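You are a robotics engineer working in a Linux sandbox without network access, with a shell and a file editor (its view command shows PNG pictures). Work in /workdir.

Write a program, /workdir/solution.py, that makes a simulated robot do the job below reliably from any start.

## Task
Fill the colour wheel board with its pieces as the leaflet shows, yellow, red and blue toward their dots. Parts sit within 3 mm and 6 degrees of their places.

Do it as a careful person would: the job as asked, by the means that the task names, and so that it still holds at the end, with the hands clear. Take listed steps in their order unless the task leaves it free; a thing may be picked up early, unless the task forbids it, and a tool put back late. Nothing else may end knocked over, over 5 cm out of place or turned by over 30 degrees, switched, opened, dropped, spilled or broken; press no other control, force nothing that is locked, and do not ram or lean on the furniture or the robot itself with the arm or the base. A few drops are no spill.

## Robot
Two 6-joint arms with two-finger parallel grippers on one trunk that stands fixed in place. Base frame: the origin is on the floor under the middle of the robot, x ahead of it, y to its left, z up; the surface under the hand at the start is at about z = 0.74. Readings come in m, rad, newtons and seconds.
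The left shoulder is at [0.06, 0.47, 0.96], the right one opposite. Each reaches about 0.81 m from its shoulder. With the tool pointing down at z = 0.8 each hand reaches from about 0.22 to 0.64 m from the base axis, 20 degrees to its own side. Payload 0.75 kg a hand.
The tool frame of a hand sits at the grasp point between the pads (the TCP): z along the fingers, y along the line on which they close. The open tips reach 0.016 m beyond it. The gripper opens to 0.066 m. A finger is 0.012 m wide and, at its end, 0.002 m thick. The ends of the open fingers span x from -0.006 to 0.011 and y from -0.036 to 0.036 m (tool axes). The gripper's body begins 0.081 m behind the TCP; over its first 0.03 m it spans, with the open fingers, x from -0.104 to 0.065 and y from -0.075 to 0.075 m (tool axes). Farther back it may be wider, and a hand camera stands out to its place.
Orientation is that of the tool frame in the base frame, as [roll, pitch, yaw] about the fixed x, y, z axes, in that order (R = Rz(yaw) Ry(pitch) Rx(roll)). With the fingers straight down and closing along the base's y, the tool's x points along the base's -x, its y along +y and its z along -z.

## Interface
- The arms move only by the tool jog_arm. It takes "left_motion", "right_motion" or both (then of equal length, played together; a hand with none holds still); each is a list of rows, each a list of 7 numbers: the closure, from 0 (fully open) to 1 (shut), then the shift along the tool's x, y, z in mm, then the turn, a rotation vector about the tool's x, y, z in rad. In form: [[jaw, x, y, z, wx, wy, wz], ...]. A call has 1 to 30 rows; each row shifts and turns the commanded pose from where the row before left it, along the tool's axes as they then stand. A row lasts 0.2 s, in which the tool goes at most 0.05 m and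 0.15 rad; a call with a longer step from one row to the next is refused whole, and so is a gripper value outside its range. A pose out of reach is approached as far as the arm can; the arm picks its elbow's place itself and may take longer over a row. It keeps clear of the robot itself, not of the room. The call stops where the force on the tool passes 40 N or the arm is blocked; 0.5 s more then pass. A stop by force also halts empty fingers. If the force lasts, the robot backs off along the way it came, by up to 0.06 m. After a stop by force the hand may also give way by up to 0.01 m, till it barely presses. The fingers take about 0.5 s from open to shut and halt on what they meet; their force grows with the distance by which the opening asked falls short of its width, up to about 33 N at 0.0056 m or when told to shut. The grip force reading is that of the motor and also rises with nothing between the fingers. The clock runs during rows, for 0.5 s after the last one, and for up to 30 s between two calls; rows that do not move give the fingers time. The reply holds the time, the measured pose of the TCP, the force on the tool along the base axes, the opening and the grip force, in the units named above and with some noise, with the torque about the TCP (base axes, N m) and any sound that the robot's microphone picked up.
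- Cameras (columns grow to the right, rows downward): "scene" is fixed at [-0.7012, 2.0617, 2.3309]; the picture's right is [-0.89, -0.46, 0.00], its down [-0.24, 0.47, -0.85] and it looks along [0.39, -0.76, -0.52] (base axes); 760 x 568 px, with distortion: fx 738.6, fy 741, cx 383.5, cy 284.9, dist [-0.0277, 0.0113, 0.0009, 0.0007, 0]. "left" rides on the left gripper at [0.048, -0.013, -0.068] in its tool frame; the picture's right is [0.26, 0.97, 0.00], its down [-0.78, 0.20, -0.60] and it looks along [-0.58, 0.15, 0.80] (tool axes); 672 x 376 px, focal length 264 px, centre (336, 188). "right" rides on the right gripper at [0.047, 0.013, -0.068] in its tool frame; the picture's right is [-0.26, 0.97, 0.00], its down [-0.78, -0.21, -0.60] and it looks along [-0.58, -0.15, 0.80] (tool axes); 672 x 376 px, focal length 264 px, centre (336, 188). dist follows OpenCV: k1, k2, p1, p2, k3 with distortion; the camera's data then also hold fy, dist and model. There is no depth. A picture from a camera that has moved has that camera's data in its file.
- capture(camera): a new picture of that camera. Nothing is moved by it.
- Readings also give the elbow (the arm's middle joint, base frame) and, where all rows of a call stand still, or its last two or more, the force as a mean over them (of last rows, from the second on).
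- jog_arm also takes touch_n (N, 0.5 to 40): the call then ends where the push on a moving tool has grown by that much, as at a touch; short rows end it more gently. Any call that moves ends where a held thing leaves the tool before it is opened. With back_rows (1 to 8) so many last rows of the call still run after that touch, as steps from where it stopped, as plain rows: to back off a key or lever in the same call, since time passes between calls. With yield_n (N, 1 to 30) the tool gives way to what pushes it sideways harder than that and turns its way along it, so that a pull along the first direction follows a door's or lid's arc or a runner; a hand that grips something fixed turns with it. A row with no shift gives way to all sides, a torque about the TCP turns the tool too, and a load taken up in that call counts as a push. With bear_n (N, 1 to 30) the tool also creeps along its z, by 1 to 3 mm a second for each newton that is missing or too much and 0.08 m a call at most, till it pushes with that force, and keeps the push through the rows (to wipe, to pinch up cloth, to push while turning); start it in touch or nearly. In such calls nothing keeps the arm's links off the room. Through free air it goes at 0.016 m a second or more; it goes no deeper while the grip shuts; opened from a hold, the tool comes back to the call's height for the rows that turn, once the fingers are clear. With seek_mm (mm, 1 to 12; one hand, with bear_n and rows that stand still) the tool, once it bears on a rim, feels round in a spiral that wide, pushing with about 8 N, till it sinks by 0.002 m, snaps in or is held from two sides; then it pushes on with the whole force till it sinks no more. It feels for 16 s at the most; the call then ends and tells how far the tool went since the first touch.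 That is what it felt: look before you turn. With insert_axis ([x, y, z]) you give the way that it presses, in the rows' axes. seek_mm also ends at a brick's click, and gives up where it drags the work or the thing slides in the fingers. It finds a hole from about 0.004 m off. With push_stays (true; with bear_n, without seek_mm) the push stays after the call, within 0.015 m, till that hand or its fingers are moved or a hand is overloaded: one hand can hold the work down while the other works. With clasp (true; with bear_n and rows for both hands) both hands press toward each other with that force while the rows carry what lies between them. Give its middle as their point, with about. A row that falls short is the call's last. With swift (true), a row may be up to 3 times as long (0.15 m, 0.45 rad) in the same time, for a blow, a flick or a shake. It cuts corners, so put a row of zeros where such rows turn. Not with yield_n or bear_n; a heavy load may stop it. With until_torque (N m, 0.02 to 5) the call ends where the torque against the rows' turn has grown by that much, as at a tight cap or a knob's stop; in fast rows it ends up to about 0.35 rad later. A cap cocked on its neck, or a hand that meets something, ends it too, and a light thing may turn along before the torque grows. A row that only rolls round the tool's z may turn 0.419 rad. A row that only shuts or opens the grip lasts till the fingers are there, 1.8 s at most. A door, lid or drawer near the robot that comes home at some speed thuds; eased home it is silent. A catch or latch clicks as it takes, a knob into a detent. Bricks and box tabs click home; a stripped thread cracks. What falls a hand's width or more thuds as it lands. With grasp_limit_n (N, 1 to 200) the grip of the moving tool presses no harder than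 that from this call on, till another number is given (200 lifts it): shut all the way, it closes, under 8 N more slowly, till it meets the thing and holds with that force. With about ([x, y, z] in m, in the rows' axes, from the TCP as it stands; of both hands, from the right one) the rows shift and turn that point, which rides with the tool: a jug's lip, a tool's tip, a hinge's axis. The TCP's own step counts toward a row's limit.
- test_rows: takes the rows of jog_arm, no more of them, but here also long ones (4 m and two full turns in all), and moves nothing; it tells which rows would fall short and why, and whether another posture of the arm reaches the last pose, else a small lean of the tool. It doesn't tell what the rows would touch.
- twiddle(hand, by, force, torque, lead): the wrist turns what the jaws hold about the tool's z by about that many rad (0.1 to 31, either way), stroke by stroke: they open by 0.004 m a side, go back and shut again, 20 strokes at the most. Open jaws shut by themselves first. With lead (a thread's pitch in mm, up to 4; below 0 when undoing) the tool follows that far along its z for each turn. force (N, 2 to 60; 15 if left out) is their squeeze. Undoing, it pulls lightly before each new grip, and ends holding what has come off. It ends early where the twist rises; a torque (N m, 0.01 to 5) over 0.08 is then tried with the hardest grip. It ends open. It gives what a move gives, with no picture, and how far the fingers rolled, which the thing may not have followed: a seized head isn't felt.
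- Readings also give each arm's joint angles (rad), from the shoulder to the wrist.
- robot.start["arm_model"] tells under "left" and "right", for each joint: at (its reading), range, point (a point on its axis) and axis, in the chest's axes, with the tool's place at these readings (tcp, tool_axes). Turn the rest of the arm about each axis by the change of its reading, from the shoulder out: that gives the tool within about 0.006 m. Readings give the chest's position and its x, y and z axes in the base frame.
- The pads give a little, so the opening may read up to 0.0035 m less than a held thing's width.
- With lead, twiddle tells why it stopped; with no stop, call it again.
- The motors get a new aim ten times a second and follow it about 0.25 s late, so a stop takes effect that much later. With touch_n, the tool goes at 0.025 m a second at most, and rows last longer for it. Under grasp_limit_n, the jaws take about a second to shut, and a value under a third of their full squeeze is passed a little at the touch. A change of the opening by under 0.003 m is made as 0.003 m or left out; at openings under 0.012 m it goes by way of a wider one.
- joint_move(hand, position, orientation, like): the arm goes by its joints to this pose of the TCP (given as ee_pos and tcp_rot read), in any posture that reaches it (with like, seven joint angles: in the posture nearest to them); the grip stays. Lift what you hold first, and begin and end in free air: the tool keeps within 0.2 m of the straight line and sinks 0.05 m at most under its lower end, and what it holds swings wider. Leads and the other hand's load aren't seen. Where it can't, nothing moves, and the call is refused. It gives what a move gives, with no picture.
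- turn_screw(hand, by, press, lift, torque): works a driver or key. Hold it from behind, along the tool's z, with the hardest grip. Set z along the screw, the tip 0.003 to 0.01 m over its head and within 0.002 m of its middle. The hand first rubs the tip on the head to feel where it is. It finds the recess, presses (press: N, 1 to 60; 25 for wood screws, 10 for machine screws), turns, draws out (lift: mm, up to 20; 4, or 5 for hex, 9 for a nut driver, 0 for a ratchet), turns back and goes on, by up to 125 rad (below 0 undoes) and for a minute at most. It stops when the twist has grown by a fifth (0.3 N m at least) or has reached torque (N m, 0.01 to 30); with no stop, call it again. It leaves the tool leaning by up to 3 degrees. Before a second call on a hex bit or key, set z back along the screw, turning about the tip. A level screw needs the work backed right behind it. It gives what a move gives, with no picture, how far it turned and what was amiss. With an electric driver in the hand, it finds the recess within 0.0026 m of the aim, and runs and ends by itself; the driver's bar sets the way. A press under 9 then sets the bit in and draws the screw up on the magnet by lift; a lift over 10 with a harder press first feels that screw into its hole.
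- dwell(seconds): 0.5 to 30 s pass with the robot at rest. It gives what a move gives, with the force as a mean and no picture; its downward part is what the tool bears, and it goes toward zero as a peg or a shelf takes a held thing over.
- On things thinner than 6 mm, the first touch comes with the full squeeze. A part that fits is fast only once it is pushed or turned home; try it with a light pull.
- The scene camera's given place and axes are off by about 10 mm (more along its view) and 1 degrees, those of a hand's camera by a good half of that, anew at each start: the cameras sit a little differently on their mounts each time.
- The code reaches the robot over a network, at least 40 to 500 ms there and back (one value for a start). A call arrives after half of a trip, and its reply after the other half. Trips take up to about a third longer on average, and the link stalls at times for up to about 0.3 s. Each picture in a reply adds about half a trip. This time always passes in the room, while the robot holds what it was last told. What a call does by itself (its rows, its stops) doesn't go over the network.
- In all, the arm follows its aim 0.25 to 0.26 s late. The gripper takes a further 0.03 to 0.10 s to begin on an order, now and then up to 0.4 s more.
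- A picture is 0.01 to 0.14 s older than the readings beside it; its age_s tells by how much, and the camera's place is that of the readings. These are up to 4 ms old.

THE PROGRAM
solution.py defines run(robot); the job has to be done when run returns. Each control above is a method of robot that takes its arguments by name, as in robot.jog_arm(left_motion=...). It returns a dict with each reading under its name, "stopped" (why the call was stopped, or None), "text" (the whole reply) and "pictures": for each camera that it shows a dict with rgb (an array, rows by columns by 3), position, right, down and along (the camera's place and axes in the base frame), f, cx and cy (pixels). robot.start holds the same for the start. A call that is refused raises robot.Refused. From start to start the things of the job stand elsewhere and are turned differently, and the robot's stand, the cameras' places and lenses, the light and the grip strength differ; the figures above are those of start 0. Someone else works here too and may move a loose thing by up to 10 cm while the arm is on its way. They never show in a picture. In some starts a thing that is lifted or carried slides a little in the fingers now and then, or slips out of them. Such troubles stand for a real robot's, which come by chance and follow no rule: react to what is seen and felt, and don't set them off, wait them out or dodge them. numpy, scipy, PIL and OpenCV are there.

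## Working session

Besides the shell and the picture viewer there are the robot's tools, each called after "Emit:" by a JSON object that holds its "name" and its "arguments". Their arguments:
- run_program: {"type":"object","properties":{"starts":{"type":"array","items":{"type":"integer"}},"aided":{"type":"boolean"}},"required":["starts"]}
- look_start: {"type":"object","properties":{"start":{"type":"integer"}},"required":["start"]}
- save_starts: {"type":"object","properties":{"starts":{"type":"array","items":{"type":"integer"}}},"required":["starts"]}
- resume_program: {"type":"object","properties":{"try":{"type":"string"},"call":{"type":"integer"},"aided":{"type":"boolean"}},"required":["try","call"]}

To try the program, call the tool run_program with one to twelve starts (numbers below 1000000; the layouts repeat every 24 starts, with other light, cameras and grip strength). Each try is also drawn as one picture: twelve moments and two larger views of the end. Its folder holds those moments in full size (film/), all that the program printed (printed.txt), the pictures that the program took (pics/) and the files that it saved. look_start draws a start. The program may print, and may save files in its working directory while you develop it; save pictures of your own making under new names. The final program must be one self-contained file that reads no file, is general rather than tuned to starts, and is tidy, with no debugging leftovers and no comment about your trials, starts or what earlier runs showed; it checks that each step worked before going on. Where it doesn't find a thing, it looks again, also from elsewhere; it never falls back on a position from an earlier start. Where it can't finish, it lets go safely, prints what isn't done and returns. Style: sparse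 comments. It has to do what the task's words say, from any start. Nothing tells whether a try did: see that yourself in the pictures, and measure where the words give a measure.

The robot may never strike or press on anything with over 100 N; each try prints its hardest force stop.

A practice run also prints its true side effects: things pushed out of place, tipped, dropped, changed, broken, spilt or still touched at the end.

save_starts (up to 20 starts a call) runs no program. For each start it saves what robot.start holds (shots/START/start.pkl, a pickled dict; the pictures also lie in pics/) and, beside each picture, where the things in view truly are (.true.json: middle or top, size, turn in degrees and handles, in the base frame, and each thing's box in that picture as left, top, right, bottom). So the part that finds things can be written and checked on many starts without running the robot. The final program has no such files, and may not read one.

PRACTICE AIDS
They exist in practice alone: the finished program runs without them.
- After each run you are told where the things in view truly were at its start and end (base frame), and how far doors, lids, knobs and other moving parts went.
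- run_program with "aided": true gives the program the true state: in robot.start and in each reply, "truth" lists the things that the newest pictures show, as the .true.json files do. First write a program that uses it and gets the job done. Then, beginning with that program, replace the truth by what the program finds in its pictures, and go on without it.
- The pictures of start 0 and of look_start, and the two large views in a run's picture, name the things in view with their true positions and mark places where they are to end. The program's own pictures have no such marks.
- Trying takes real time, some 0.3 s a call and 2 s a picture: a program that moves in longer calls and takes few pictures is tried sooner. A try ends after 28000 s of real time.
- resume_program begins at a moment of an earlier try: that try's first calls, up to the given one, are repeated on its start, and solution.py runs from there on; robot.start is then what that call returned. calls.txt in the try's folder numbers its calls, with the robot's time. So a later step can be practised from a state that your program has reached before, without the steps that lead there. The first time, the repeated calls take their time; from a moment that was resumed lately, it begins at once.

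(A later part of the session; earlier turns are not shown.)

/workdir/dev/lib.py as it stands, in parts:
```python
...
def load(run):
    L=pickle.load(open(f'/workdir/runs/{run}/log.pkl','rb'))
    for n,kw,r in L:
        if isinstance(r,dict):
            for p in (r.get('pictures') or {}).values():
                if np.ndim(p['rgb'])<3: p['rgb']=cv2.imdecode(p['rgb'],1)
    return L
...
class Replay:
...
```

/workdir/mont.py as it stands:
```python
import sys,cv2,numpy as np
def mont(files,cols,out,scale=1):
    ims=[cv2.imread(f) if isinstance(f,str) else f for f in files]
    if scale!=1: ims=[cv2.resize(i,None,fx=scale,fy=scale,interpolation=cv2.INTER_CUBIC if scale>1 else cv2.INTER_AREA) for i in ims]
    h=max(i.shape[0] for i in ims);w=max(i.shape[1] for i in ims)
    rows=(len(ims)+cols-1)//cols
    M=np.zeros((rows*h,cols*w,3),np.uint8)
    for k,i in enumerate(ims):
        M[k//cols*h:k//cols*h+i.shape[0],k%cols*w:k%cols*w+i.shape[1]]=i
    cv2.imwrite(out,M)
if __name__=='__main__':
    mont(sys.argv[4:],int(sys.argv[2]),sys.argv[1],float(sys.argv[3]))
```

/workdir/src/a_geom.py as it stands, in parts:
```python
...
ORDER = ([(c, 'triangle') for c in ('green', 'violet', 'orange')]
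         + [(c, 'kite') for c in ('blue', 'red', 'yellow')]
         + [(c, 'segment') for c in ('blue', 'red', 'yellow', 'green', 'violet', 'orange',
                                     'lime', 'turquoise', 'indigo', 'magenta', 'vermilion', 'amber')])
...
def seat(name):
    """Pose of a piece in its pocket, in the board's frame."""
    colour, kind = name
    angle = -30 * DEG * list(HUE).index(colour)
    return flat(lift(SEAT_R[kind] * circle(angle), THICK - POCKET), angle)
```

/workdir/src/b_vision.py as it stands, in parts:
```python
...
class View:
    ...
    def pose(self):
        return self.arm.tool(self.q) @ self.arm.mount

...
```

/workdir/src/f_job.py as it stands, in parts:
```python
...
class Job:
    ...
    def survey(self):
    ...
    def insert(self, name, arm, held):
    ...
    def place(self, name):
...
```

```bash
cd /workdir && cat runs/012_start0/notes.txt | cut -c1-120
```

```text
38 ('green', 'triangle') right [  0.3   0.  200. ] False
40 pick 0.88/125 [ 1.6 -0.5] 2.271
45 held 0.88/147 [-0.2  0.2  0.1 -0.4  0.5 -0.3] 0.0115
47 held 0.40/147 [-2.2 -0.5  1.  -0.   0.5 -0.3] 0.0115
47 board 0.84/318 [-0.3 -0.5  0.9  0.1 -0.4 -0. ]
50 held 0.46/146 [ 0.   0.2  0.5  0.1 -0.1  0.1] 0.0115
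50 board 0.86/269 [-0.5 -0.4  1.   0.1 -0.4 -0.1]
56 above [-1.6  0.5 10.6  0.1  3.1  0.1]
57 entry [-2.   0.4  4.1  0.2  3.3  0.1]
58 slid [-0.6 -0.2  2.8  0.   3.2  0.2]
59 level [-0.3 -0.3  2.4  0.2  3.4  0.2]
60 board 0.85/213 [-0.2 -0.3  1.   0.1 -0.3  0. ]
60 held 0.43/143 [ 0.6  0.2 -0.9 -0.4  0.9 -0.4] 0.0115
60 seen [ 0.   0.1  1.5 -0.2  4.3 -0.3]
61 relax [-0.5 -0.2  3.4  0.3  3.6  0.2]
64 board 0.78/427 [-0.4 -0.3  1.2  0.1 -0.4 -0.1]
64 after 0.95/124 [ 0.3  0.9 -1.7  0.1  0.2  0. ]
64 truth ([0.472, -0.053, 0.768], -30.0, 0)
64 ('violet', 'triangle') right [ 0.2  0.  20. ] False
66 pick 0.94/131 [ 0.7 -0.7] 1.466
71 held 0.86/159 [-0.  -0.1 -1.7  0.1 -0.7  0.1] 0.0115
73 held 0.90/158 [ 0.3 -0.  -0.3 -0.1 -0.3 -0.1] 0.0115
73 board 0.78/182 [-0.3 -0.4  0.3  0.  -0.2 -0. ]
76 held 0.85/158 [-0.1  0.   0.  -0.1  0.5 -0.1] 0.0115
76 board 0.72/165 [ 0.1 -0.4  0.4 -0.1 -0.2 -0. ]
78 above [-1.7  0.3 10.1 -0.3  2.4  0.3]
79 entry [-1.3  1.9  2.6  0.1  2.2 -0.3]
80 slid [ 1.5 -0.8  1.2 -0.5  1.6 -0.5]
81 level [ 1.5 -0.7  0.3 -1.1  1.1 -0.1]
82 board 0.72/140 [-0.4  0.1  0.3  0.  -0.2 -0. ]
82 held 0.59/159 [ 0.1  0.1 -0.2 -0.1  0.3  0. ] 0.0115
82 seen [ 1.1 -0.2  0.2 -1.1  1.4 -0.1]
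83 relax [ 1.4 -0.4  0.2 -1.1  1.1 -0. ]
86 board 0.77/312 [-0.1 -0.4  0.3 -0.  -0.2  0. ]
86 after 0.82/128 [ 1.  -0.6 -2.6  2.7  0.9  1. ]
86 truth ([0.391, -0.1, 0.768], 90.0, 0)
86 ('orange', 'triangle') right [0.2 0.  0. ] False
88 pick 0.93/127 [0.1 0.9] -4.03
94 held 0.88/160 [-1.1 -0.2 -1.1 -0.3 -0.  -0. ] 0.0115
96 held 0.80/159 [ 0.1 -0.  -0.3 -0.   0.8 -0. ] 0.0115
96 board 0.77/204 [ 0.4  0.4  0.4  0.1 -0.2  0.1]
98 held 0.73/160 [-0.2  0.   0.3  0.1 -0.3  0. ] 0.0115
98 board 0.68/187 [ 0.6  0.6  0.7  0.  -0.1 -0. ]
104 above [-3.3  0.2  9.8 -0.7  1.5 -0.2]
105 entry [-0.5 -0.2  3.9 -1.   0.7  0.3]
106 slid [ 1.4 -0.1  3.7 -1.   0.4  0.2]
107 level [ 2.4 -0.1  2.  -0.9 -0.4  0.3]
108 board 0.59/175 [ 0.8 -0.1  0.5  0.  -0.2 -0. ]
108 held 0.77/159 [-1.  -0.   0.2 -0.   1.3 -0.1] 0.0115
108 seen [ 0.8  0.   2.3 -1.   1.   0.2]
109 relax [ 2.  -0.3  1.7 -1.1 -0.4  0.3]
112 board 0.80/308 [ 0.6  0.6  0.4  0.1 -0.2  0. ]
112 after 0.83/122 [-0.2  0.1 -0.3 -0.1 -0.5 -0.1]
112 truth ([0.472, -0.147, 0.768], -150.0, 0)
112 ('blue', 'kite') left [  1.9  10.  210. ] True
116 pick 0.97/80 [ 0.4 -0.4] 0.05186
121 held 0.63/60 [ 0.1  0.5 -0.   0.   0.4  0.8] 0.0115
123 down [ 0.8  1.5 -0.7 -0.  -0.6 -0.1]
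125 ('blue', 'kite') right [  0.2   0.  150. ] False
129 pick 0.94/83 [ 1.8 -0.7] -0.9441
136 held 0.72/90 [ 0.  -0.4 -2.6  0.3  0.9  0.2] 0.0115
138 held 0.68/90 [-0.1 -0.1 -0.2  0.   0.2  0.2] 0.0115
138 board 0.63/381 [-0.5 -0.4  0.5  0.  -0.2  0. ]
145 held 0.84/91 [-0.  -0.1  0.2 -0.1 -0.   0. ] 0.0115
145 board 0.59/352 [-0.3 -0.3  0.6  0.  -0.2  0.1]
151 above [-2.6 -0.2 14.8  1.5  5.  -0.1]
152 entry [-2.5 -0.3  8.4  1.9  5.1  0.2]
153 slid [5.  0.1 8.2 2.  3.9 0.1]
154 level [2.8 0.8 0.9 2.1 1.3 0. ]
155 board 0.61/210 [-0.5 -0.3  0.3 -0.  -0.2 -0. ]
155 held 0.54/91 [ 0.4 -0.3  1.  -0.1 -0.1  1.3] 0.0115
155 seen [3.1 0.4 2.1 2.1 1.2 1.4]
156 relax [2.6 0.9 1.1 2.1 1.2 0. ]
159 board 0.54/592 [-0.6 -0.2  0.5  0.  -0.2  0. ]
159 after 0.80/87 [ 1.6  0.7  2.  -2.2 -3.6  0.3]
159 truth ([0.426, -0.068, 0.772], 30.0, 6)
159 ('red', 'kite') left [2.2 0.  0. ] True
162 pick 0.98/93 [0.  0.2] -0.06998
169 held 0.90/78 [-0.3 -0.1 -0.4 -0.1 -0.1  0.1] 0.0115
172 down [-0.   2.2 -0.3 -0.  -0.3  0.3]
174 ('red', 'kite') right [  0.7  10.  200. ] False
177 pick 0.93/73 [0.6 0.4] 0.4416
181 held 0.76/60 [-0.5  0.3  0.3  0.3  0.3  0.1] 0.0115
183 held 0.87/61 [ 0.   0.  -0.6  0.  -0.   0. ] 0.0115
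183 board 0.64/401 [-0.   0.9  0.2  0.  -0.2 -0. ]
186 held 0.61/61 [ 0.9  0.1  0.3 -0.  -0.2 -1.1] 0.0115
186 board 0.60/345 [ 0.2  0.9  0.1 -0.  -0.2 -0.1]
192 above [-1.  -0.  12.9  0.7  4.5 -0.1]
193 entry [-3.6  0.1  9.5  0.7  5.   0. ]
194 slid [1.8 1.3 7.2 0.6 4.1 0. ]
195 level [ 1.6  1.5  1.3  0.1  1.5 -0.2]
196 board 0.55/293 [-0.1  0.7 -0.  -0.1 -0.1 -0. ]
196 held 0.88/61 [-0.6 -0.1 -0.5  0.1  0.1  0.7] 0.0115
196 seen [0.8 1.5 1.  0.2 1.7 0.4]
197 relax [ 1.7  1.4  1.5  0.1  1.5 -0.2]
200 board 0.65/563 [-0.1  0.9 -0.  -0.  -0.1  0.1]
200 after 0.87/73 [ 1.7 -0.7  4.6  1.6  0.5  0.6]
200 truth ([0.428, -0.132, 0.768], 150.0, 0)
200 ('yellow', 'kite') left [  1.9  10.  100. ] True
203 pick 0.97/94 [-0.   0.5] 0.655
210 held 0.38/64 [-0.2  0.8  0.3  0.2  0.  -0.2] 0.0115
213 down [ 0.2  1.4 -0.  -0.1 -0.8  0. ]
215 ('yellow', 'kite') right [ 0.2  0.  80. ] False
219 pick 0.96/84 [-0.7 -2.4] -0.6344
224 held 0.32/69 [ 0.1  1.7 -0.4  0.2  0.  -0.4] 0.0115
226 held 0.22/73 [-0.5 -2.3 -0.7 -0.3  0.1 -4.1] 0.0115
226 board 0.54/428 [ 0.   0.1  0.5  0.  -0.1  0. ]
228 held 0.20/73 [-0.1  0.  -0.1  0.1  0.  -0. ] 0.0115
228 board 0.55/370 [ 0.   0.   0.2 -0.  -0.1 -0.1]
234 above [-3.1 -0.6 13.9  0.   5.6 -0.3]
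235 entry [-1.4  0.  12.8 -0.1  5.6 -0.2]
236 slid [ 7.6 -6.3 13.6 -1.1  4.4 -0.3]
237 level [ 6.3 -1.5  3.8 -1.7  1.6  0.1]
238 board 0.44/270 [ 0.7  0.9  0.3 -0.2  0.  -0.5]
238 held 0.65/74 [-0.2 -1.5  0.8 -0.1  0.   3.1] 0.0122
238 seen [ 5.5 -3.6  4.6 -1.6  1.5  3.6]
239 relax [ 6.2 -1.3  4.3 -1.7  1.6  0.2]
242 board 0.46/600 [-0.1  0.4  0.5 -0.1 -0.  -0.1]
242 after 0.34/89 [-0.9  1.7  2.6 -1.2 -2.3  3.5]
242 truth ([0.487, -0.101, 0.775], -89.0, 11)
242 ('blue', 'segment') right [ 0.2  0.  10. ] False
244 pick 0.86/73 [ 0.1 -0.7] -1.394
249 held 0.86/62 [ 0.6  0.2 -1.5  0.1 -0.1 -0.1] 0.0115
251 held 0.86/62 [-0.1  0.   0.2  0.   0.1 -0.2] 0.0115
251 board 0.84/160 [-0.2 -0.5  0.2  0.1 -0.1  0. ]
253 held 0.82/62 [-0.   0.1 -0.1  0.   0.1  0.2] 0.0115
253 board 0.83/157 [-0.4 -0.3  0.3  0.  -0.1 -0. ]
259 above [ 4.2 -0.2  9.2 -0.2 -7.6 -0.3]
260 entry [ 2.3 -0.6  6.6 -0.2 -7.3  0.2]
261 slid [-5.9 -0.3  6.1  0.4 -5.4  0.4]
262 level [-3.5 -1.6  2.1 -2.  -1.5 -0. ]
263 board 0.83/142 [ 0.2 -0.6  0.3 -0.1 -0.1  0. ]
263 held 0.44/56 [ 2.9  0.7 -0.4  0.1 -0.3 -2.1] 0.0115
263 seen [ 0.  -0.6  1.8 -1.8 -1.9 -2.2]
264 relax [-3.  -1.   3.4 -1.9 -1.4 -0.1]
267 board 0.82/195 [-0.2 -0.5  0.3  0.1 -0.1  0.1]
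267 after 0.75/73 [ 0.2  0.1 -1.1 -0.4 -1.2 -0.1]
267 truth ([0.398, -0.02, 0.768], 30.0, 0)
267 ('red', 'segment') right [ 0.2  0.  20. ] False
270 pick 0.86/73 [ 0.4 -0.3] -0.4292
277 held 0.88/60 [ 0.6 -0.  -0.1  0.1 -0.7  0.2] 0.0115
279 held 0.73/60 [ 0.1  0.  -0.3  0.  -0.1 -0.3] 0.0115
279 board 0.90/154 [ 0.3 -1.  -0.4 -0.  -0.1 -0.2]
282 held 0.82/60 [-0.   0.  -0.   0.  -0.  -0.1] 0.0115
282 board 0.89/153 [ 0.  -1.  -0.1  0.1 -0.1 -0.2]
288 above [ 1.   0.6 13.1 -0.3 -6.9  0.8]
289 entry [ 3.3  0.   5.7 -0.4 -7.8 -0.6]
290 slid [-1.  -0.3  6.4 -0.9 -7.5 -0.6]
291 level [-0.9 -0.7 -0.  -0.1 -1.9 -0.2]
292 board 0.85/135 [ 0.1 -0.8 -0.1  0.  -0.1 -0.1]
292 held 0.58/60 [ 0.5  0.4  0.2  0.1 -0.   0. ] 0.0115
292 seen [-0.2 -0.3  0.3 -0.  -1.9 -0.2]
293 relax [-0.7 -0.6 -0.1 -0.1 -1.8 -0.2]
296 board 0.85/190 [ 0.3 -0.7 -0.2 -0.1 -0.  -0.2]
296 after 0.73/73 [-0.2  0.  -0.2 -0.3 -0.5 -0. ]
296 truth ([0.398, -0.18, 0.768], 150.0, 0)
296 ('yellow', 'segment') left [  2.   0. 210.] True
299 pick 0.98/62 [0.3 0.4] -0.2734
304 held 0.84/63 [-0.3 -0.3 -0.6  0.1 -0.2  0. ] 0.0115
306 down [-1.5  0.9 -0.7  0.5  0.  -0. ]
308 ('yellow', 'segment') right [  0.4 -10.   40. ] False
311 pick 0.94/89 [0.3 0.9] -1.38
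317 held 0.68/69 [ 0.5  0.3 -1.1 -0.1 -0.   0. ] 0.0115
319 held 0.60/64 [ 0.3  0.3 -0.6  0.2 -0.2  0.5] 0.0115
319 board 0.78/170 [ 0.7  0.9  1.1  0.  -0.1  0.1]
322 held 0.79/69 [-0.4 -0.4  0.5 -0.3  0.4 -0.4] 0.0115
322 board 0.68/201 [ 0.7  0.9  1.  -0.  -0.   0.2]
328 above [ 3.5  1.6 12.2 -0.4 -6.6 -0.2]
329 entry [ 4.5  0.4 10.1 -1.1 -6.7  0.3]
330 slid [-6.2  8.1  8.4 -0.4 -5.   0.3]
331 level [-5.4  5.8  6.1  1.  -1.6  0.5]
332 board 0.77/200 [ 0.4  0.6  0.7 -0.1 -0.1  0.3]
332 held 0.71/73 [-0.3 -0.3  0.3 -0.4  0.6 -0.6] 0.0115
332 seen [-5.5  5.7  6.6  0.7 -1.  -0.3]
333 relax [-4.7  5.9  6.5  0.8 -1.8  0.4]
336 board 0.56/210 [ 0.2  0.8  0.9 -0.  -0.1  0.2]
336 after 0.52/88 [-3.5  0.7  4.7  0.4 -1.5 -0. ]
336 truth ([0.533, -0.094, 0.775], -90.0, 0)
336 ('green', 'segment') right [  1.  10. 190.] False
338 pick 0.93/73 [ 0.5 -0.4] -1.534
344 held 0.94/65 [-0.3  0.  -1.1 -0.   0.1  0.3] 0.0115
346 held 0.93/65 [-0.1  0.  -0.2  0.1 -0.1  0. ] 0.0115
346 board 0.80/83 [-0.6 -0.4  0.7  0.  -0.   0. ]
348 held 0.92/65 [-0.  -0.1  0.1 -0.   0.1  0. ] 0.0115
348 board 0.78/86 [-0.5 -0.2  0.7  0.  -0.  -0. ]
354 above [ 3.7 -0.3 11.4  0.3 -6.3 -0. ]
355 entry [ 2.6 -0.6  5.2  0.4 -5.8  0.1]
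356 slid [-0.1 -0.9  4.8  0.1 -4.9  0. ]
357 level [-0.4 -0.8  1.9  0.8 -2.9 -0. ]
358 board 0.74/94 [-0.5 -0.5  0.6  0.   0.  -0.1]
358 held 0.51/65 [ 0.3  0.1  0.1  0.1 -0.2 -0.7] 0.0115
358 seen [ 0.1 -0.5  2.3  0.8 -3.1 -0.7]
359 relax [-0.2 -0.9  2.   0.8 -2.7  0. ]
362 board 0.52/576 [-0.4 -0.1  0.4  0.1 -0.1 -0.2]
362 after 0.96/73 [ 0.7 -0.1 -0.1 -1.1  0.1  0.1]
362 truth ([0.492, -0.019, 0.768], -30.0, 0)
362 ('violet', 'segment') right [  0.5  10.  140. ] False
364 pick 0.68/69 [0.3 0.8] 1.013
369 held 0.92/42 [ 0.7 -0.7 -1.4 -0.2 -0.2 -0.4] 0.0115
371 held 0.82/42 [-0.1  0.1 -0.4  0.  -0.  -0.1] 0.0115
371 board 0.55/328 [-0.1 -0.5 -0.5 -0.  -0.   0.3]
374 held 0.94/42 [ 0.  -0.1  0.1  0.   0.1  0. ] 0.0115
374 board 0.56/183 [ 0.3 -0.6 -0.5 -0.  -0.   0.2]
380 above [ 5.3 -0.5  9.8 -1.6 -8.4 -0. ]
381 entry [ 4.5  1.5  6.1 -1.1 -8.1  0.3]
382 slid [-0.8  0.6  5.1 -1.7 -7.   0.4]
383 level [-0.4  0.4  0.5  1.8 -3.6  0.4]
384 board 0.42/141 [ 0.4 -0.6 -0.7 -0.  -0.   0.1]
384 held 0.81/42 [ 0.6 -0.3  0.2  0.  -0.   0.3] 0.0115
384 seen [ 0.3  0.1  1.   1.9 -3.7  0.7]
385 relax [-0.2  0.3  0.6  2.  -3.5  0.3]
388 board 0.61/447 [ 0.3 -0.3 -0.   0.1 -0.1  0.1]
388 after 0.95/67 [ 0.2 -0.2  0.1  0.6  0.5  0.2]
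388 truth ([0.352, -0.1, 0.768], 90.0, 0)
388 ('orange', 'segment') right [  2.1 -25.  220. ] False
390 pick 0.96/88 [0.5 0.7] -0.3263
397 held 0.68/71 [-0.5 -0.3 -0.1  0.1  0.1  0. ] 0.0115
399 held 0.86/71 [ 0.1  0.2 -0.1 -0.1  0.3  0.1] 0.0115
399 board 0.53/417 [-0.6  1.1  0.1  0.  -0.1 -0. ]
401 held 0.82/71 [ 0.3  0.2  0.   0.4 -0.6 -0.2] 0.0115
401 board 0.46/196 [-0.7  0.9  0.3  0.1 -0.  -1.6]
404 above [ 3.7  0.3 12.3 -0.3 -7.9  0.2]
405 entry [ 3.8  0.3  8.2 -0.7 -7.9  0.3]
406 slid [-12.1   1.3   8.6  -0.6  -7.    0.7]
407 level [-6.3  2.6  6.4 -0.7 -0.2  0.1]
408 board 0.38/285 [-0.6  1.1  0.3  0.  -0.1 -0. ]
408 held 0.76/71 [-0.   0.   0.   0.1 -0.1  0.3] 0.0115
408 seen [-6.2  0.   6.3 -0.6 -0.3 -1.2]
409 relax [-5.1  3.7  7.2 -0.5 -0.2  0.2]
412 board 0.32/732 [-0.5  1.3  0.6 -0.1 -0.1 -0. ]
412 after 0.36/90 [-0.3  2.2  2.8 -0.5 -0.5 -1.6]
412 truth ([0.49, -0.177, 0.775], -152.0, 14)
412 ('lime', 'segment') right [  1. -18.   0.] False
414 pick 0.86/85 [-0.2  0.3] -2.414
421 held 0.74/80 [ 0.6 -0.2 -0.  -0.2 -0.6  0.9] 0.0115
423 held 0.77/81 [ 0.2 -0.1 -0.4 -0.1 -0.3  0. ] 0.0115
423 board 0.48/126 [ 0.8 -1.3  0.7 -0.  -0.1  0. ]
425 held 0.70/81 [-0.1 -0.  -0.2 -0.1  0.5 -0.2] 0.0115
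425 board 0.52/165 [ 1.1 -1.1  0.7 -0.1 -0.1 -0.1]
431 above [-0.7 -0.8  4.5 -1.2 -5.4  0.3]
432 entry [ 4.9 -2.4  6.6 -1.  -6.7 -0.3]
433 slid [ 1.  -0.9  4.9 -0.7 -5.6 -0.1]
434 level [-1.  -0.6  2.8  0.1 -2.  -0.4]
435 board 0.51/190 [ 1.2 -1.2  0.7 -0.  -0.   0.1]
435 held 0.62/81 [ 0.9  0.3 -0.5  0.1 -0.1  0.9] 0.0115
435 seen [-0.1 -0.3  2.4  0.  -2.1  0.3]
436 relax [-0.9 -0.5  2.7  0.2 -2.  -0.4]
439 board 0.52/222 [ 1.2 -1.1  0.2  0.  -0.2  0.4]
439 after 0.71/85 [ 0.2 -0.3 -1.2  0.3  0.3 -0.4]
439 truth ([0.525, -0.054, 0.769], -60.0, 0)
439 ('turquoise', 'segment') left [  1. -18. 210.] False
442 pick 0.94/77 [ 0.3 -0.3] -1.255
447 held 0.89/67 [-0.4 -0.6 -0.4 -0.4  0.4  0.4] 0.0115
449 held 0.92/67 [ 0.3  0.4  0.1  0.3 -0.1  0.1] 0.0115
449 board 0.47/334 [-0.5 -0.8 -0.1 -0.  -0.1 -0.3]
452 held 0.95/67 [ 0.1  0.1  0.1  0.2 -0.2 -0.1] 0.0115
452 board 0.55/211 [-0.1 -1.  -0.1 -0.1  0.  -0.2]
458 above [ 2.1  0.2  9.7 -0.2 -7.3  0.6]
459 entry [ 3.   0.3  6.1 -0.5 -7.4 -0.2]
460 slid [-2.1  0.3  6.2 -0.8 -6.2 -0.4]
461 level [-0.9  0.2  1.5  1.7 -3.7  0.1]
462 board 0.54/172 [ 0.2 -1.4 -0.9 -0.1 -0.   0.1]
462 held 0.55/67 [-0.7 -0.7 -0.1 -0.2  0.2  0.1] 0.0115
462 seen [-1.2 -0.6  2.1  1.5 -3.5 -0. ]
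463 relax [-0.5  0.3  1.2  1.9 -3.7  0.1]
466 board 0.48/542 [-0.4 -0.8 -0.1 -0.2  0.  -0.2]
466 after 0.71/86 [-0.6 -0.2 -1.  -0.5  0.4 -0.5]
466 truth ([0.445, -0.007, 0.769], 0.0, 0)
466 ('indigo', 'segment') left [  1. -18. 180.] False
468 pick 0.95/93 [-0.2 -0.1] -0.8906
473 held 0.93/68 [-0.3 -0.  -0.2 -0.   0.2  0.2] 0.0115
475 held 0.77/68 [ 0.2 -0.  -0.1 -0.  -0.3 -0. ] 0.0115
475 board 0.54/281 [ 0.4 -0.1  0.1  0.  -0.1 -0.3]
477 held 0.71/68 [ 0.1  0.   0.  -0.  -0.4  0. ] 0.0115
477 board 0.43/174 [ 0.3 -0.2 -0.2 -0.  -0.1 -0.3]
483 above [ 3.1  1.4 13.8 -0.3 -7.2  0.3]
484 entry [ 3.1 -0.5  5.9 -1.  -7.4 -0.2]
485 slid [-0.8 -0.4  4.5 -1.4 -7.  -0.1]
486 level [-0.3 -0.3  1.  -1.  -3.2 -0.1]
487 board 0.41/163 [ 0.4  0.1 -0.4 -0.  -0.1  0.2]
487 held 0.48/66 [-2.  -0.  -0.  -0.   0.1  1. ] 0.0115
487 seen [-2.4 -0.9  1.1 -1.1 -3.1  0.4]
488 relax [-0.3 -0.2  1.3 -1.3 -3.  -0. ]
491 board 0.47/670 [ 0.2  0.2 -0.2 -0.1 -0.1 -0.3]
491 after 0.71/92 [-0.1  0.  -0.2 -0.3 -1.1  0. ]
491 truth ([0.365, -0.053, 0.769], 60.0, 0)
491 ('magenta', 'segment') right [  0.2   0.  330. ] False
494 pick 0.93/70 [-0.5 -0.3] -1.534
499 held 0.75/72 [ 0.4 -0.3 -1.1 -0.1 -0.   0. ] 0.0115
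501 held 0.83/71 [ 0.1 -0.2 -0.7 -0.2 -0.1 -0. ] 0.0115
501 board 0.50/351 [-1.3  0.1 -0.5  0.1 -0.1  0.2]
503 held 0.55/71 [ 0.   0.  -0.2  0.  -0.  -0.1] 0.0115
503 board 0.65/213 [-1.3  0.3 -0.6  0.1 -0.   0.1]
509 above [ 3.1  0.2 12.8  0.6 -7.4 -0.2]
510 entry [ 4.9 -0.9  6.3  0.5 -8.2  0.1]
511 slid [-1.2  1.3  7.6  1.  -7.5  0.3]
512 level [-1.4  1.2  5.9  0.3 -2.2 -0.2]
513 board 0.66/218 [-0.9  0.  -1.  -0.  -0.   0.1]
513 held 0.59/71 [ 0.3 -0.1  0.1 -0.  -0.1  0.4] 0.0115
513 seen [-1.   0.7  6.4  0.2 -2.2  0.2]
514 relax [-1.1  1.   6.   0.3 -2.2 -0. ]
517 board 0.66/335 [-0.8 -0.2 -0.7 -0.  -0.1  0.1]
517 after 0.93/73 [ 0.1 -0.3  0.1  0.9  0.6 -0.2]
517 truth ([0.364, -0.146, 0.769], 120.0, 0)
517 ('vermilion', 'segment') right [  0.4  10.  130. ] False
519 pick 0.75/71 [-1.2  0.5] -0.0587
525 held 0.95/53 [-0.2  0.2 -1.4 -0.1 -0.1  0.4] 0.0115
527 held 0.81/49 [ 0.  -0.1 -0.   0.2  0.2  0.2] 0.0115
527 board 0.61/214 [ 0.6  0.2  0.  -0.  -0.   0. ]
529 held 0.59/48 [ 0.1 -0.6 -0.3 -0.3 -0.  -0.5] 0.0115
529 board 0.49/142 [-1.4  0.8  0.1  0.  -0.   1.2]
530 above [ 3.9  0.4 12.  -0.1 -6.7  0. ]
531 entry [ 4.1 -0.4  5.4 -0.3 -6.9  0.1]
532 slid [-0.6 -1.   4.   0.2 -6.5 -0.5]
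533 level [-0.3 -0.5 -0.3 -2.2 -2.6 -0.4]
534 board 0.50/110 [-1.2  1.1 -0.1  0.  -0.   1.1]
534 held 0.65/47 [-0.1  0.5  0.5  0.4  0.1 -0.1] 0.0115
534 seen [-0.1  0.1  0.3 -1.9 -2.5 -0.5]
535 relax [ 0.2 -0.8 -0.5 -2.3 -2.5 -0.5]
538 board 0.47/409 [-0.1  0.5  0.1 -0.1 -0.3  0. ]
538 after 0.94/73 [-0.1 -0.   0.5  0.1  0.9  0.1]
538 truth ([0.445, -0.193, 0.769], 180.0, 0)
538 ('amber', 'segment') left [  1.7   0.  130. ] True
541 pick 0.88/69 [0.2 0.5] -0.9695
546 held 0.96/65 [ 0.  -0.  -0.6  0.1  0.1 -0. ] 0.0112
548 down [-0.5  1.7 -0.9  0.4 -0.2 -0.1]
550 ('amber', 'segment') right [  0.2   0.  170. ] False
554 pick 0.90/73 [0.3 0.3] -1.765
559 held 0.89/69 [ 0.1  0.  -0.7  0.   0.2  0.7] 0.0115
561 held 0.71/68 [ 0.  -0.   0.  -0.  -0.1 -0. ] 0.0115
561 board 0.61/169 [ 0.3  0.3 -0.2 -0.  -0.   0.2]
564 held 0.29/69 [-0.3 -0.2  0.3 -0.1  0.1 -0.8] 0.0115
564 board 0.47/137 [ 0.1  0.8 -0.  -0.1  0.1  0.4]
570 above [ 3.3  1.1 13.6  1.  -7.1  0.1]
571 entry [ 3.5  0.9 13.1  0.9 -7.2  0.1]
572 slid [-2.2  0.8 11.6  1.1 -5.4 -0.9]
573 level [-8.9  4.5 10.6  1.8 -1.1  0.8]
574 board 0.41/227 [ 0.4  0.5 -0.4  0.1 -0.   0.3]
574 held 0.13/67 [ 1.5 -0.3  0.2 -0.1 -0.3 -7.9] 0.0115
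574 seen [-7.7  4.5 11.1  1.6 -1.2 -6.9]
575 relax [-9.7  5.5 11.5  2.  -1.2  0.7]
578 board 0.38/677 [ 0.1  0.2 -0.2  0.   0.1 -0. ]
578 after 0.41/73 [ 0.  -0.2 -1.1 -0.   0.  -0.5]
578 truth ([0.53, -0.138, 0.776], -132.0, 21)
```

```bash
cd /workdir && grep -E "^[0-9]+ (\(|above|entry|slid|level|after)" runs/012_start22/notes.txt | cut -d' ' -f2- | tr -d "[]'()" | tr -s ' ' | awk '{ if ($1 ~ /,$/) printf "\n%s %s %s|", $1,$2,$3; else if ($1=="after") printf " %s %s %s %s %s|", $1,$2,$3,$4,$5; else printf " %s %s %s %s %s|", substr($1,1,2),$2,$3,$4,$6 }'; echo; grep held runs/012_start22/notes.txt | awk '{printf "%s:%s ", $1,$3}'; echo;  grep board runs/012_start22/notes.txt | awk '{printf "%s:%s ", $1,$3}'
```

```text
green, triangle right| ab -2.3 -0.1 7.9 2.8| en -1.6 -1. 6.6 2.6| sl 1.6 -0.6 6.3 2.1| le 1.3 -0.8 5. 2.1| after 0.85/169 -2.3 0.7 0.4|
violet, triangle right| ab -1.9 -0.3 11.6 1.8| en -0.3 0.9 4.6 1.3| sl 1.4 0.2 4.7 0.8| le 1.1 0.2 0.2 -0.1| after 0.73/142 -0.9 -2. -3.8|
orange, triangle right| ab -0.9 0.1 9.4 1.5| en -2.5 0.4 6.6 1.6| sl 0. 0.9 4. 1.1| le 0.4 -0.2 1.8 1.| after 0.92/87 0.4 -0.6 -0.|
blue, kite left| ab -1.6 0.3 14.8 3.1| en -4.8 -0.2 8.9 3.6| sl -1.1 -1. 7.9 2.5| le 2.3 -0.5 2.1 0.5| after 0.95/94 0.7 -0.4 1.8|
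red, kite left| ab -2.1 0.4 14.9 5.6| en -1.3 -0.4 9.2 5.6| sl 4.3 -0.6 9.9 4.5| le 2.7 -0.6 -0.8 1.7| after 0.87/92 2.4 0.3 4.6|
yellow, kite left| ab -4.3 0.3 13.6 6.1| en -2.7 2.6 9.3 5.7| sl 3.1 3.6 10.1 4.6| le 3.8 1.8 -2.6 2.1| after 0.82/94 1.3 1.2 1.7|
blue, segment right| ab 3.8 -0. 8.8 -6.7| en 4.1 0.3 7.3 -6.7| sl -1. -0.5 4.6 -5.7| le -1. -0.3 4. -1.6| after 0.86/73 0.2 0.1 0.2|
red, segment right| ab 3.2 -0. 13.3 -7.3| en 2.3 -0.5 9.5 -7.6| sl -1.2 -0.6 7.1 -7.4| le -0.7 0.2 0.4 -3.| after 0.74/73 -0.3 -0. -0.1|
yellow, segment left| ab 3. -0.3 13.3 -7.2| en 3.5 0.3 7.8 -7.3| sl -1.7 -0.7 6.3 -5.6| le -0.9 -0.2 0.3 -1.9| after 0.66/104 0.5 -0.5 -1.7|
green, segment right|
green, segment left| ab 3.6 0.5 10.6 -6.7| en 3.5 0.7 5.9 -6.7| sl -1.3 -0.5 5. -5.3| le -3. -0.4 3.2 -1.4| after 0.62/91 -0.1 -0.1 -1.3|
violet, segment left| ab 3.2 0.4 9.2 -6.1| en 2.9 1.5 7.3 -6.1| sl -2.6 -0.7 5.5 -4.8| le -3.8 -0.5 1.6 -1.6| after 0.70/79 -0.2 -0. -1.2|
orange, segment left| ab 5. -0.6 13.9 -6.7| en 3. 1. 5.3 -6.1| sl -1. -0.2 4.1 -4.8| le -0.7 -0.4 0.6 -2.1| after 0.64/100 -0.6 0.2 -0.4|
lime, segment left| ab 3.9 0.1 11.8 -7.| en 3.8 0.5 5.1 -6.8| sl -3. -1.3 3.5 -5.1| le -3.1 -1.3 0.9 -1.5| after 0.73/79 0.6 0.5 -2.|
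turquoise, segment left| ab 4.5 0.5 11.6 -7.7| en 4.3 0.6 5.9 -8.| sl -1.2 0.8 4.9 -7.6| le -0.7 1. 0.1 -1.8| after 0.96/73 0.3 0.1 0.9|
indigo, segment left| ab 2.1 0.4 14. -7.5| en 4.2 -1.1 5. -8.3| sl -0.4 -0.6 4.8 -7.7| le -0. -0.5 0.4 -2.5| after 0.70/90 -1. -0.1 -1.5|
magenta, segment right| ab 3.3 0.6 8.6 -6.4| en 3.1 -0.7 7.5 -6.3| sl -0.7 0.2 5.3 -5.2| le -0.7 0.1 1.2 -4.1| after 0.91/73 -0.3 -0.5 0.6|
vermilion, segment right| ab 3.3 -0.6 9.9 -8.1| en 4.5 -1.5 7.7 -8.5| sl -0.3 -0.4 7. -7.5| le -0.3 -0.2 0.9 -2.3| after 0.87/73 -0.2 0.1 0.4|
amber, segment left| ab 4.4 -0.9 13.7 -6.8| en 3.5 0.1 7.2 -6.4| sl -1.1 -0.1 4.9 -4.9| le -0.7 -0.3 0.1 -2.1| after 0.53/102 1.5 -1.7 -4.|
48:0.87/158 50:0.91/157 52:0.88/157 62:0.89/157 73:0.90/106 75:0.77/106 77:0.74/106 87:0.56/105 100:0.96/54 102:0.87/55 104:0.90/53 109:0.84/54 122:0.55/93 124:0.43/93 129:0.62/95 139:0.22/92 150:0.93/97 152:0.85/97 156:0.67/97 166:0.66/96 177:0.24/113 179:0.20/112 182:0.45/111 192:0.36/110 204:0.95/40 206:0.97/40 208:0.86/40 218:0.92/40 231:0.89/58 233:0.78/58 235:0.76/58 245:0.57/58 257:0.68/78 259:0.69/78 262:0.71/78 272:0.53/78 284:0.81/62 297:0.63/61 299:0.61/61 302:0.36/59 308:0.54/57 320:0.71/64 323:0.76/64 325:0.64/64 335:0.56/59 346:0.74/82 348:0.85/82 350:0.62/82 360:0.55/82 371:0.83/73 373:0.67/73 375:0.66/74 380:0.49/72 391:0.59/57 393:0.75/47 395:0.62/48 405:0.54/55 416:0.80/68 418:0.68/68 421:0.67/68 431:0.57/68 443:0.88/60 445:0.86/61 448:0.76/61 458:0.64/61 469:0.94/54 471:0.81/54 475:0.75/54 485:0.50/54 499:0.79/85 501:0.65/85 505:0.76/85 515:0.61/85 
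50:0.88/151 52:0.83/150 62:0.79/153 66:0.55/384 75:0.86/334 77:0.83/294 87:0.80/207 91:0.64/464 102:0.58/253 104:0.57/173 109:0.78/107 113:0.65/389 124:0.75/557 129:0.62/521 139:0.68/420 143:0.67/636 152:0.69/493 156:0.62/520 166:0.60/412 170:0.54/659 179:0.68/604 182:0.67/566 192:0.67/444 196:0.62/725 206:0.87/180 208:0.87/142 218:0.85/116 222:0.78/385 233:0.92/156 235:0.91/126 245:0.69/153 249:0.88/189 259:0.79/326 262:0.73/324 272:0.68/294 276:0.77/328 299:0.72/282 302:0.73/286 308:0.60/319 312:0.59/349 323:0.74/275 325:0.75/271 335:0.66/300 339:0.61/290 348:0.65/263 350:0.59/310 360:0.61/288 364:0.57/356 373:0.58/317 375:0.59/335 380:0.43/388 384:0.54/350 393:0.63/465 395:0.57/371 405:0.55/395 409:0.61/689 418:0.62/272 421:0.58/180 431:0.54/223 435:0.55/692 445:0.66/319 448:0.65/176 458:0.68/144 462:0.70/295 471:0.82/189 475:0.79/179 485:0.60/215 489:0.78/231 501:0.74/190 505:0.65/342 515:0.55/379 519:0.72/327 
```

```bash
cd /workdir && cat > dev/s1.py <<'EOF'
import sys; sys.path.insert(0,'dev')
from lib import *
L=load(sys.argv[1]); ks=list(map(int,sys.argv[2:]))
ims=[list(L[k][2]['pictures'].values())[0]['rgb'][...,::-1] for k in ks]
rows=[np.hstack(ims[i:i+2]) for i in range(0,len(ims),2)]
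cv2.imwrite('v/s.png',np.vstack(rows))
EOF
OMP_NUM_THREADS=1 python dev/s1.py 012_start0 145 159 224 228 242 538
```

```text
(no output)
```

View /workdir/v/s.png

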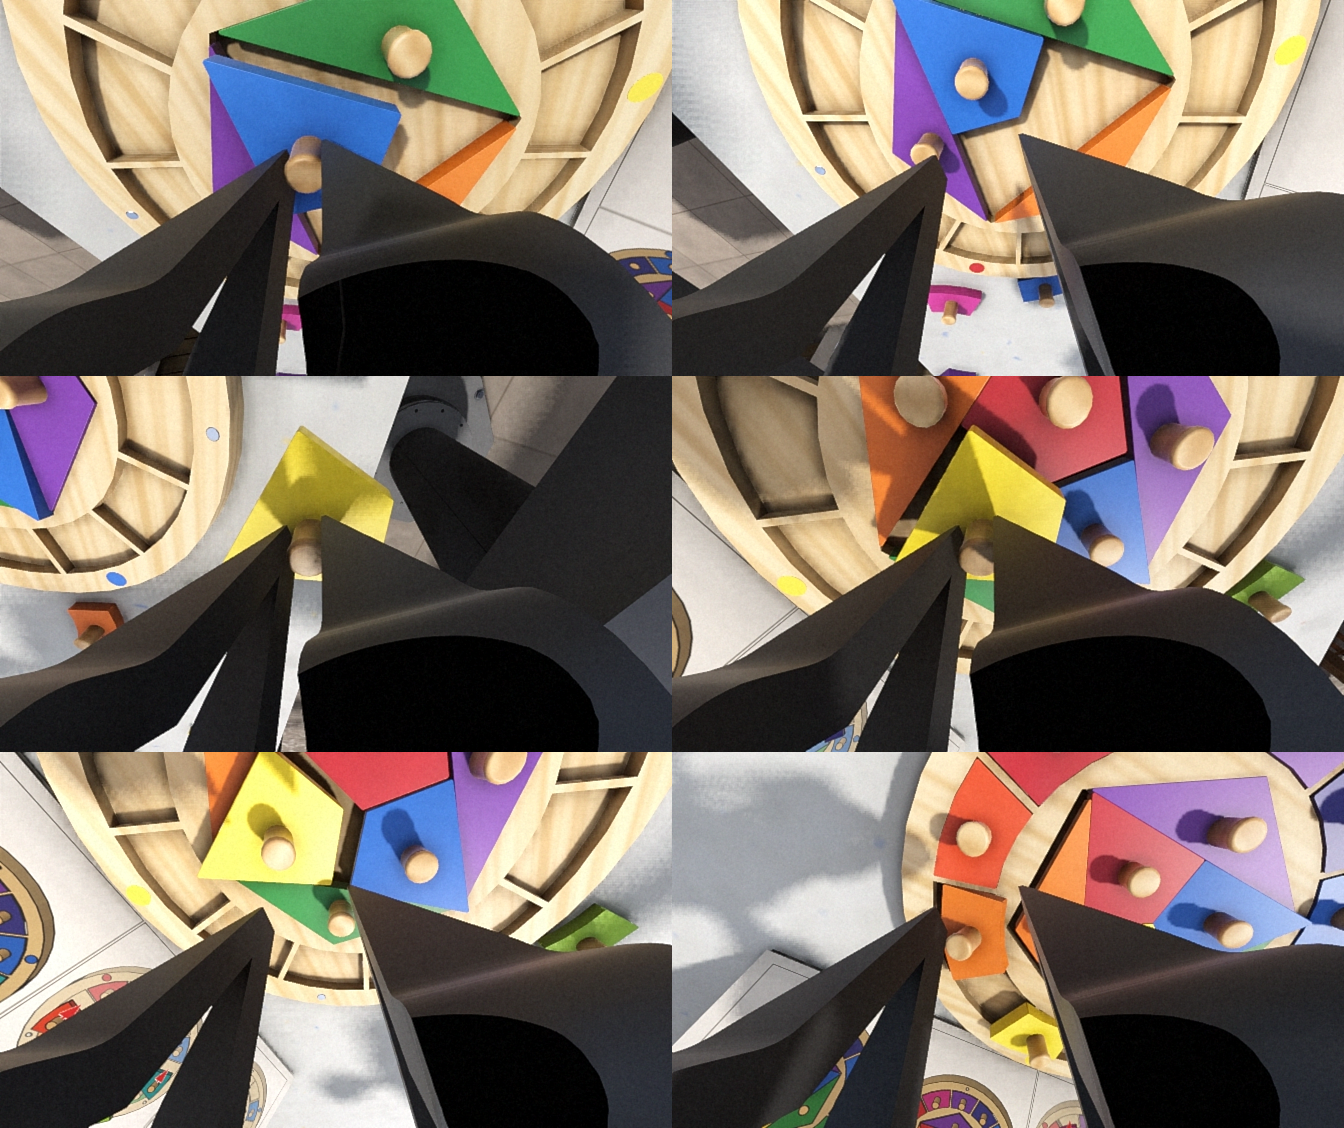

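```bash
cd /workdir && cat > dev/s2.py <<'EOF'
import sys; sys.path.insert(0,'dev')
from lib import *
L=load('012_start22')
T={}
for n,kw,r in L:
    for t in r.get('truth') or []: T[t['name']]=t
for k,t in T.items(): print({a:b for a,b in t.items() if a!='box'})
EOF
OMP_NUM_THREADS=1 python dev/s2.py | cut -c1-260; ls runs/012_start22 shots/0; python -c "
import json;d=json.load(open('/workdir/shots/0/pics/000_scene.true.json'));print(str(d)[:900])" 2>&1 | cut -c1-900
```

```text
{'name': 'yellow segment', 'centre': [0.488, 0.05, 0.768], 'size': [0.053, 0.033, 0.025], 'yaw': -90.0, 'tilt': 0, 'foot_top_z': [0.756, 0.781]}
{'name': 'amber segment', 'centre': [0.476, 0.004, 0.769], 'size': [0.053, 0.033, 0.026], 'yaw': -120.0, 'tilt': 0, 'foot_top_z': [0.756, 0.782]}
{'name': 'orange segment', 'centre': [0.441, -0.03, 0.768], 'size': [0.053, 0.033, 0.025], 'yaw': -150.0, 'tilt': 0, 'foot_top_z': [0.756, 0.781]}
{'name': 'vermilion segment', 'centre': [0.395, -0.043, 0.769], 'size': [0.053, 0.033, 0.026], 'yaw': 180.0, 'tilt': 0, 'foot_top_z': [0.756, 0.782]}
{'name': 'red segment', 'centre': [0.349, -0.031, 0.768], 'size': [0.053, 0.033, 0.025], 'yaw': 150.0, 'tilt': 0, 'foot_top_z': [0.756, 0.781]}
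{'name': 'magenta segment', 'centre': [0.315, 0.003, 0.769], 'size': [0.053, 0.033, 0.026], 'yaw': 120.0, 'tilt': 0, 'foot_top_z': [0.756, 0.782]}
{'name': 'violet segment', 'centre': [0.302, 0.05, 0.768], 'size': [0.053, 0.033, 0.025], 'yaw': 90.0, 'tilt': 0, 'foot_top_z': [0.756, 0.781]}
{'name': 'indigo segment', 'centre': [0.315, 0.097, 0.769], 'size': [0.053, 0.033, 0.026], 'yaw': 60.0, 'tilt': 0, 'foot_top_z': [0.756, 0.782]}
{'name': 'blue segment', 'centre': [0.348, 0.131, 0.768], 'size': [0.053, 0.033, 0.025], 'yaw': 30.0, 'tilt': 0, 'foot_top_z': [0.756, 0.781]}
{'name': 'turquoise segment', 'centre': [0.395, 0.143, 0.769], 'size': [0.053, 0.033, 0.026], 'yaw': 0.0, 'tilt': 0, 'foot_top_z': [0.756, 0.782]}
{'name': 'green segment', 'centre': [0.442, 0.13, 0.768], 'size': [0.053, 0.033, 0.025], 'yaw': -30.0, 'tilt': 0, 'foot_top_z': [0.756, 0.781]}
{'name': 'lime segment', 'centre': [0.476, 0.096, 0.769], 'size': [0.053, 0.033, 0.026], 'yaw': -60.0, 'tilt': 0, 'foot_top_z': [0.756, 0.782]}
{'name': 'yellow kite', 'centre': [0.432, 0.05, 0.768], 'size': [0.061, 0.07, 0.025], 'yaw': -91.0, 'tilt': 0, 'foot_top_z': [0.756, 0.781]}
{'name': 'red kite', 'centre': [0.377, 0.018, 0.768], 'size': [0.061, 0.07, 0.025], 'yaw': 150.0, 'tilt': 0, 'foot_top_z': [0.756, 0.781]}
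{'name': 'blue kite', 'centre': [0.377, 0.081, 0.768], 'size': [0.061, 0.07, 0.025], 'yaw': 30.0, 'tilt': 0, 'foot_top_z': [0.756, 0.781]}
{'name': 'orange triangle', 'centre': [0.422, 0.003, 0.768], 'size': [0.118, 0.035, 0.025], 'yaw': -150.0, 'tilt': 0, 'foot_top_z': [0.756, 0.781]}
{'name': 'violet triangle', 'centre': [0.34, 0.05, 0.768], 'size': [0.118, 0.035, 0.025], 'yaw': 90.0, 'tilt': 0, 'foot_top_z': [0.756, 0.781]}
runs/012_start22:
calls.txt
film
film.png
log.pkl
notes.txt
pics
printed.txt
solution.py

shots/0:
pics
start.pkl
{'time_s': 0.0, 'things': [{'name': 'yellow segment', 'centre': [0.341, 0.282, 0.752], 'size': [0.053, 0.033, 0.025], 'yaw': 23.0, 'tilt': 0, 'foot_top_z': [0.74, 0.765], 'box': [343, 352, 357, 362]}, {'name': 'amber segment', 'centre': [0.29, 0.178, 0.753], 'size': [0.053, 0.033, 0.026], 'yaw': 89.0, 'tilt': 0, 'foot_top_z': [0.74, 0.766], 'box': [370, 341, 384, 352]}, {'name': 'orange segment', 'centre': [0.425, 0.08, 0.752], 'size': [0.053, 0.033, 0.025], 'yaw': 87.0, 'tilt': 0, 'foot_top_z': [0.74, 0.765], 'box': [351, 317, 363, 327]}, {'name': 'vermilion segment', 'centre': [0.315, -0.532, 0.753], 'size': [0.053, 0.033, 0.026], 'yaw': 128.0, 'tilt': 0, 'foot_top_z': [0.74, 0.766], 'box': [442, 252, 451, 261]}, {'name': 'red segment', 'centre': [0.633, -0.383, 0.752], 'size': [0.053, 0.033, 0.025], 'yaw': 105.0, 'tilt': 0, 'foot_top_z': [0.74, 0.765]}, {'name': 'magenta segment', 'ce
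```

```bash
cd /workdir && cat > dev/s1.py <<'EOF'
import sys; sys.path.insert(0,'dev')
from lib import *
L=load(sys.argv[1]); sc=float(sys.argv[2]); ks=list(map(int,sys.argv[3:]))
ims=[cv2.resize(list(L[k][2]['pictures'].values())[0]['rgb'][:(376 if sc<1.5 else 270),:,::-1],None,fx=sc,fy=sc,interpolation=cv2.INTER_CUBIC) for k in ks]
n=max(1,int(2/sc))
while len(ims)%n: ims.append(ims[0]*0)
cv2.imwrite('v/s.png',np.vstack([np.hstack(ims[i:i+n]) for i in range(0,len(ims),n)]))
EOF
OMP_NUM_THREADS=1 python dev/s1.py 012_start22 2 143 196
```

```text
(no output)
```

View /workdir/v/s.png

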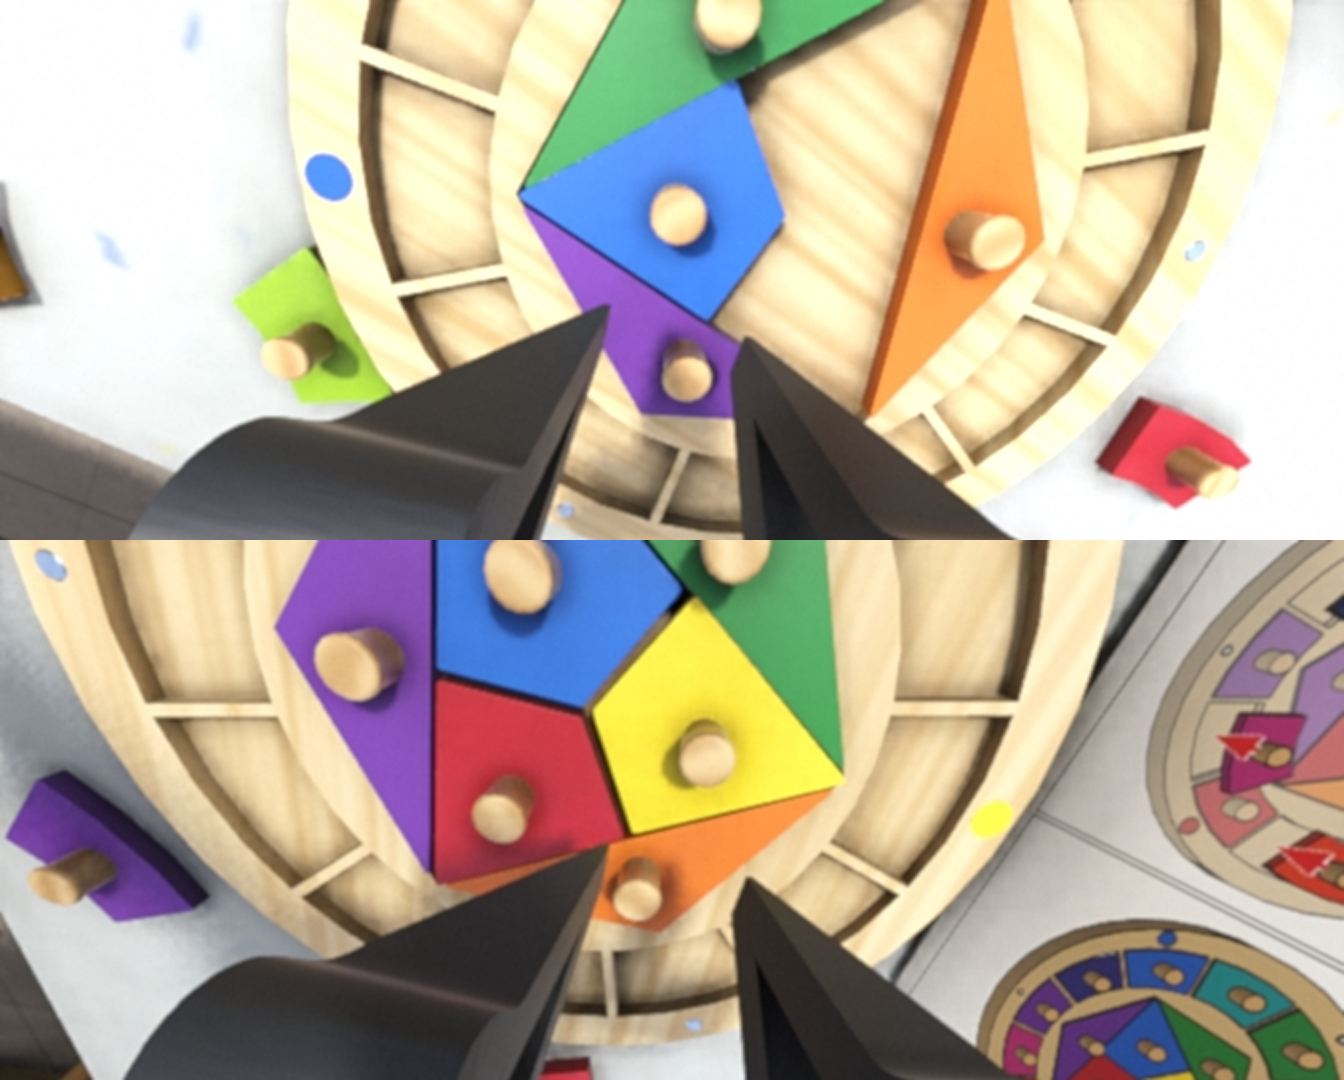

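```bash
cd /workdir && cat > dev/r1.py <<'EOF'
import sys; sys.path.insert(0,'dev')
import lib; from lib import *
import copy
run=sys.argv[1]
R=Replay(run); out=[]; cur={}
def note(tag,fit=None,*a):
    if tag.startswith('('): cur['name']=eval(tag)
    if fit is not None:
        out.append(dict(k=R.k,tag=tag,name=cur['name'],pose=fit.pose.copy(),cam=fit.view.pose,mount=fit.view.arm.mount.copy(),white=fit.view.arm.white.copy(),hand=fit.view.arm.hand,placed=list(job.placed),score=fit.score,width=fit.view.width,errors=fit.view.arm.errors.copy(),seat=fit.view.arm.seat.copy(),q=fit.view.q.copy(),board=job.board.pose.copy()))
lib.note=note
job=Job(R); job.survey()
try:
    for name in ORDER: job.place(name)
except End as e: print('end',e)
pickle.dump(out,open(f'dev/fits_{run}.pkl','wb')); print(len(out))
EOF
(OMP_NUM_THREADS=1 python dev/r1.py 012_start0 & OMP_NUM_THREADS=1 python dev/r1.py 012_start22; wait)
```

```text
182
190
```

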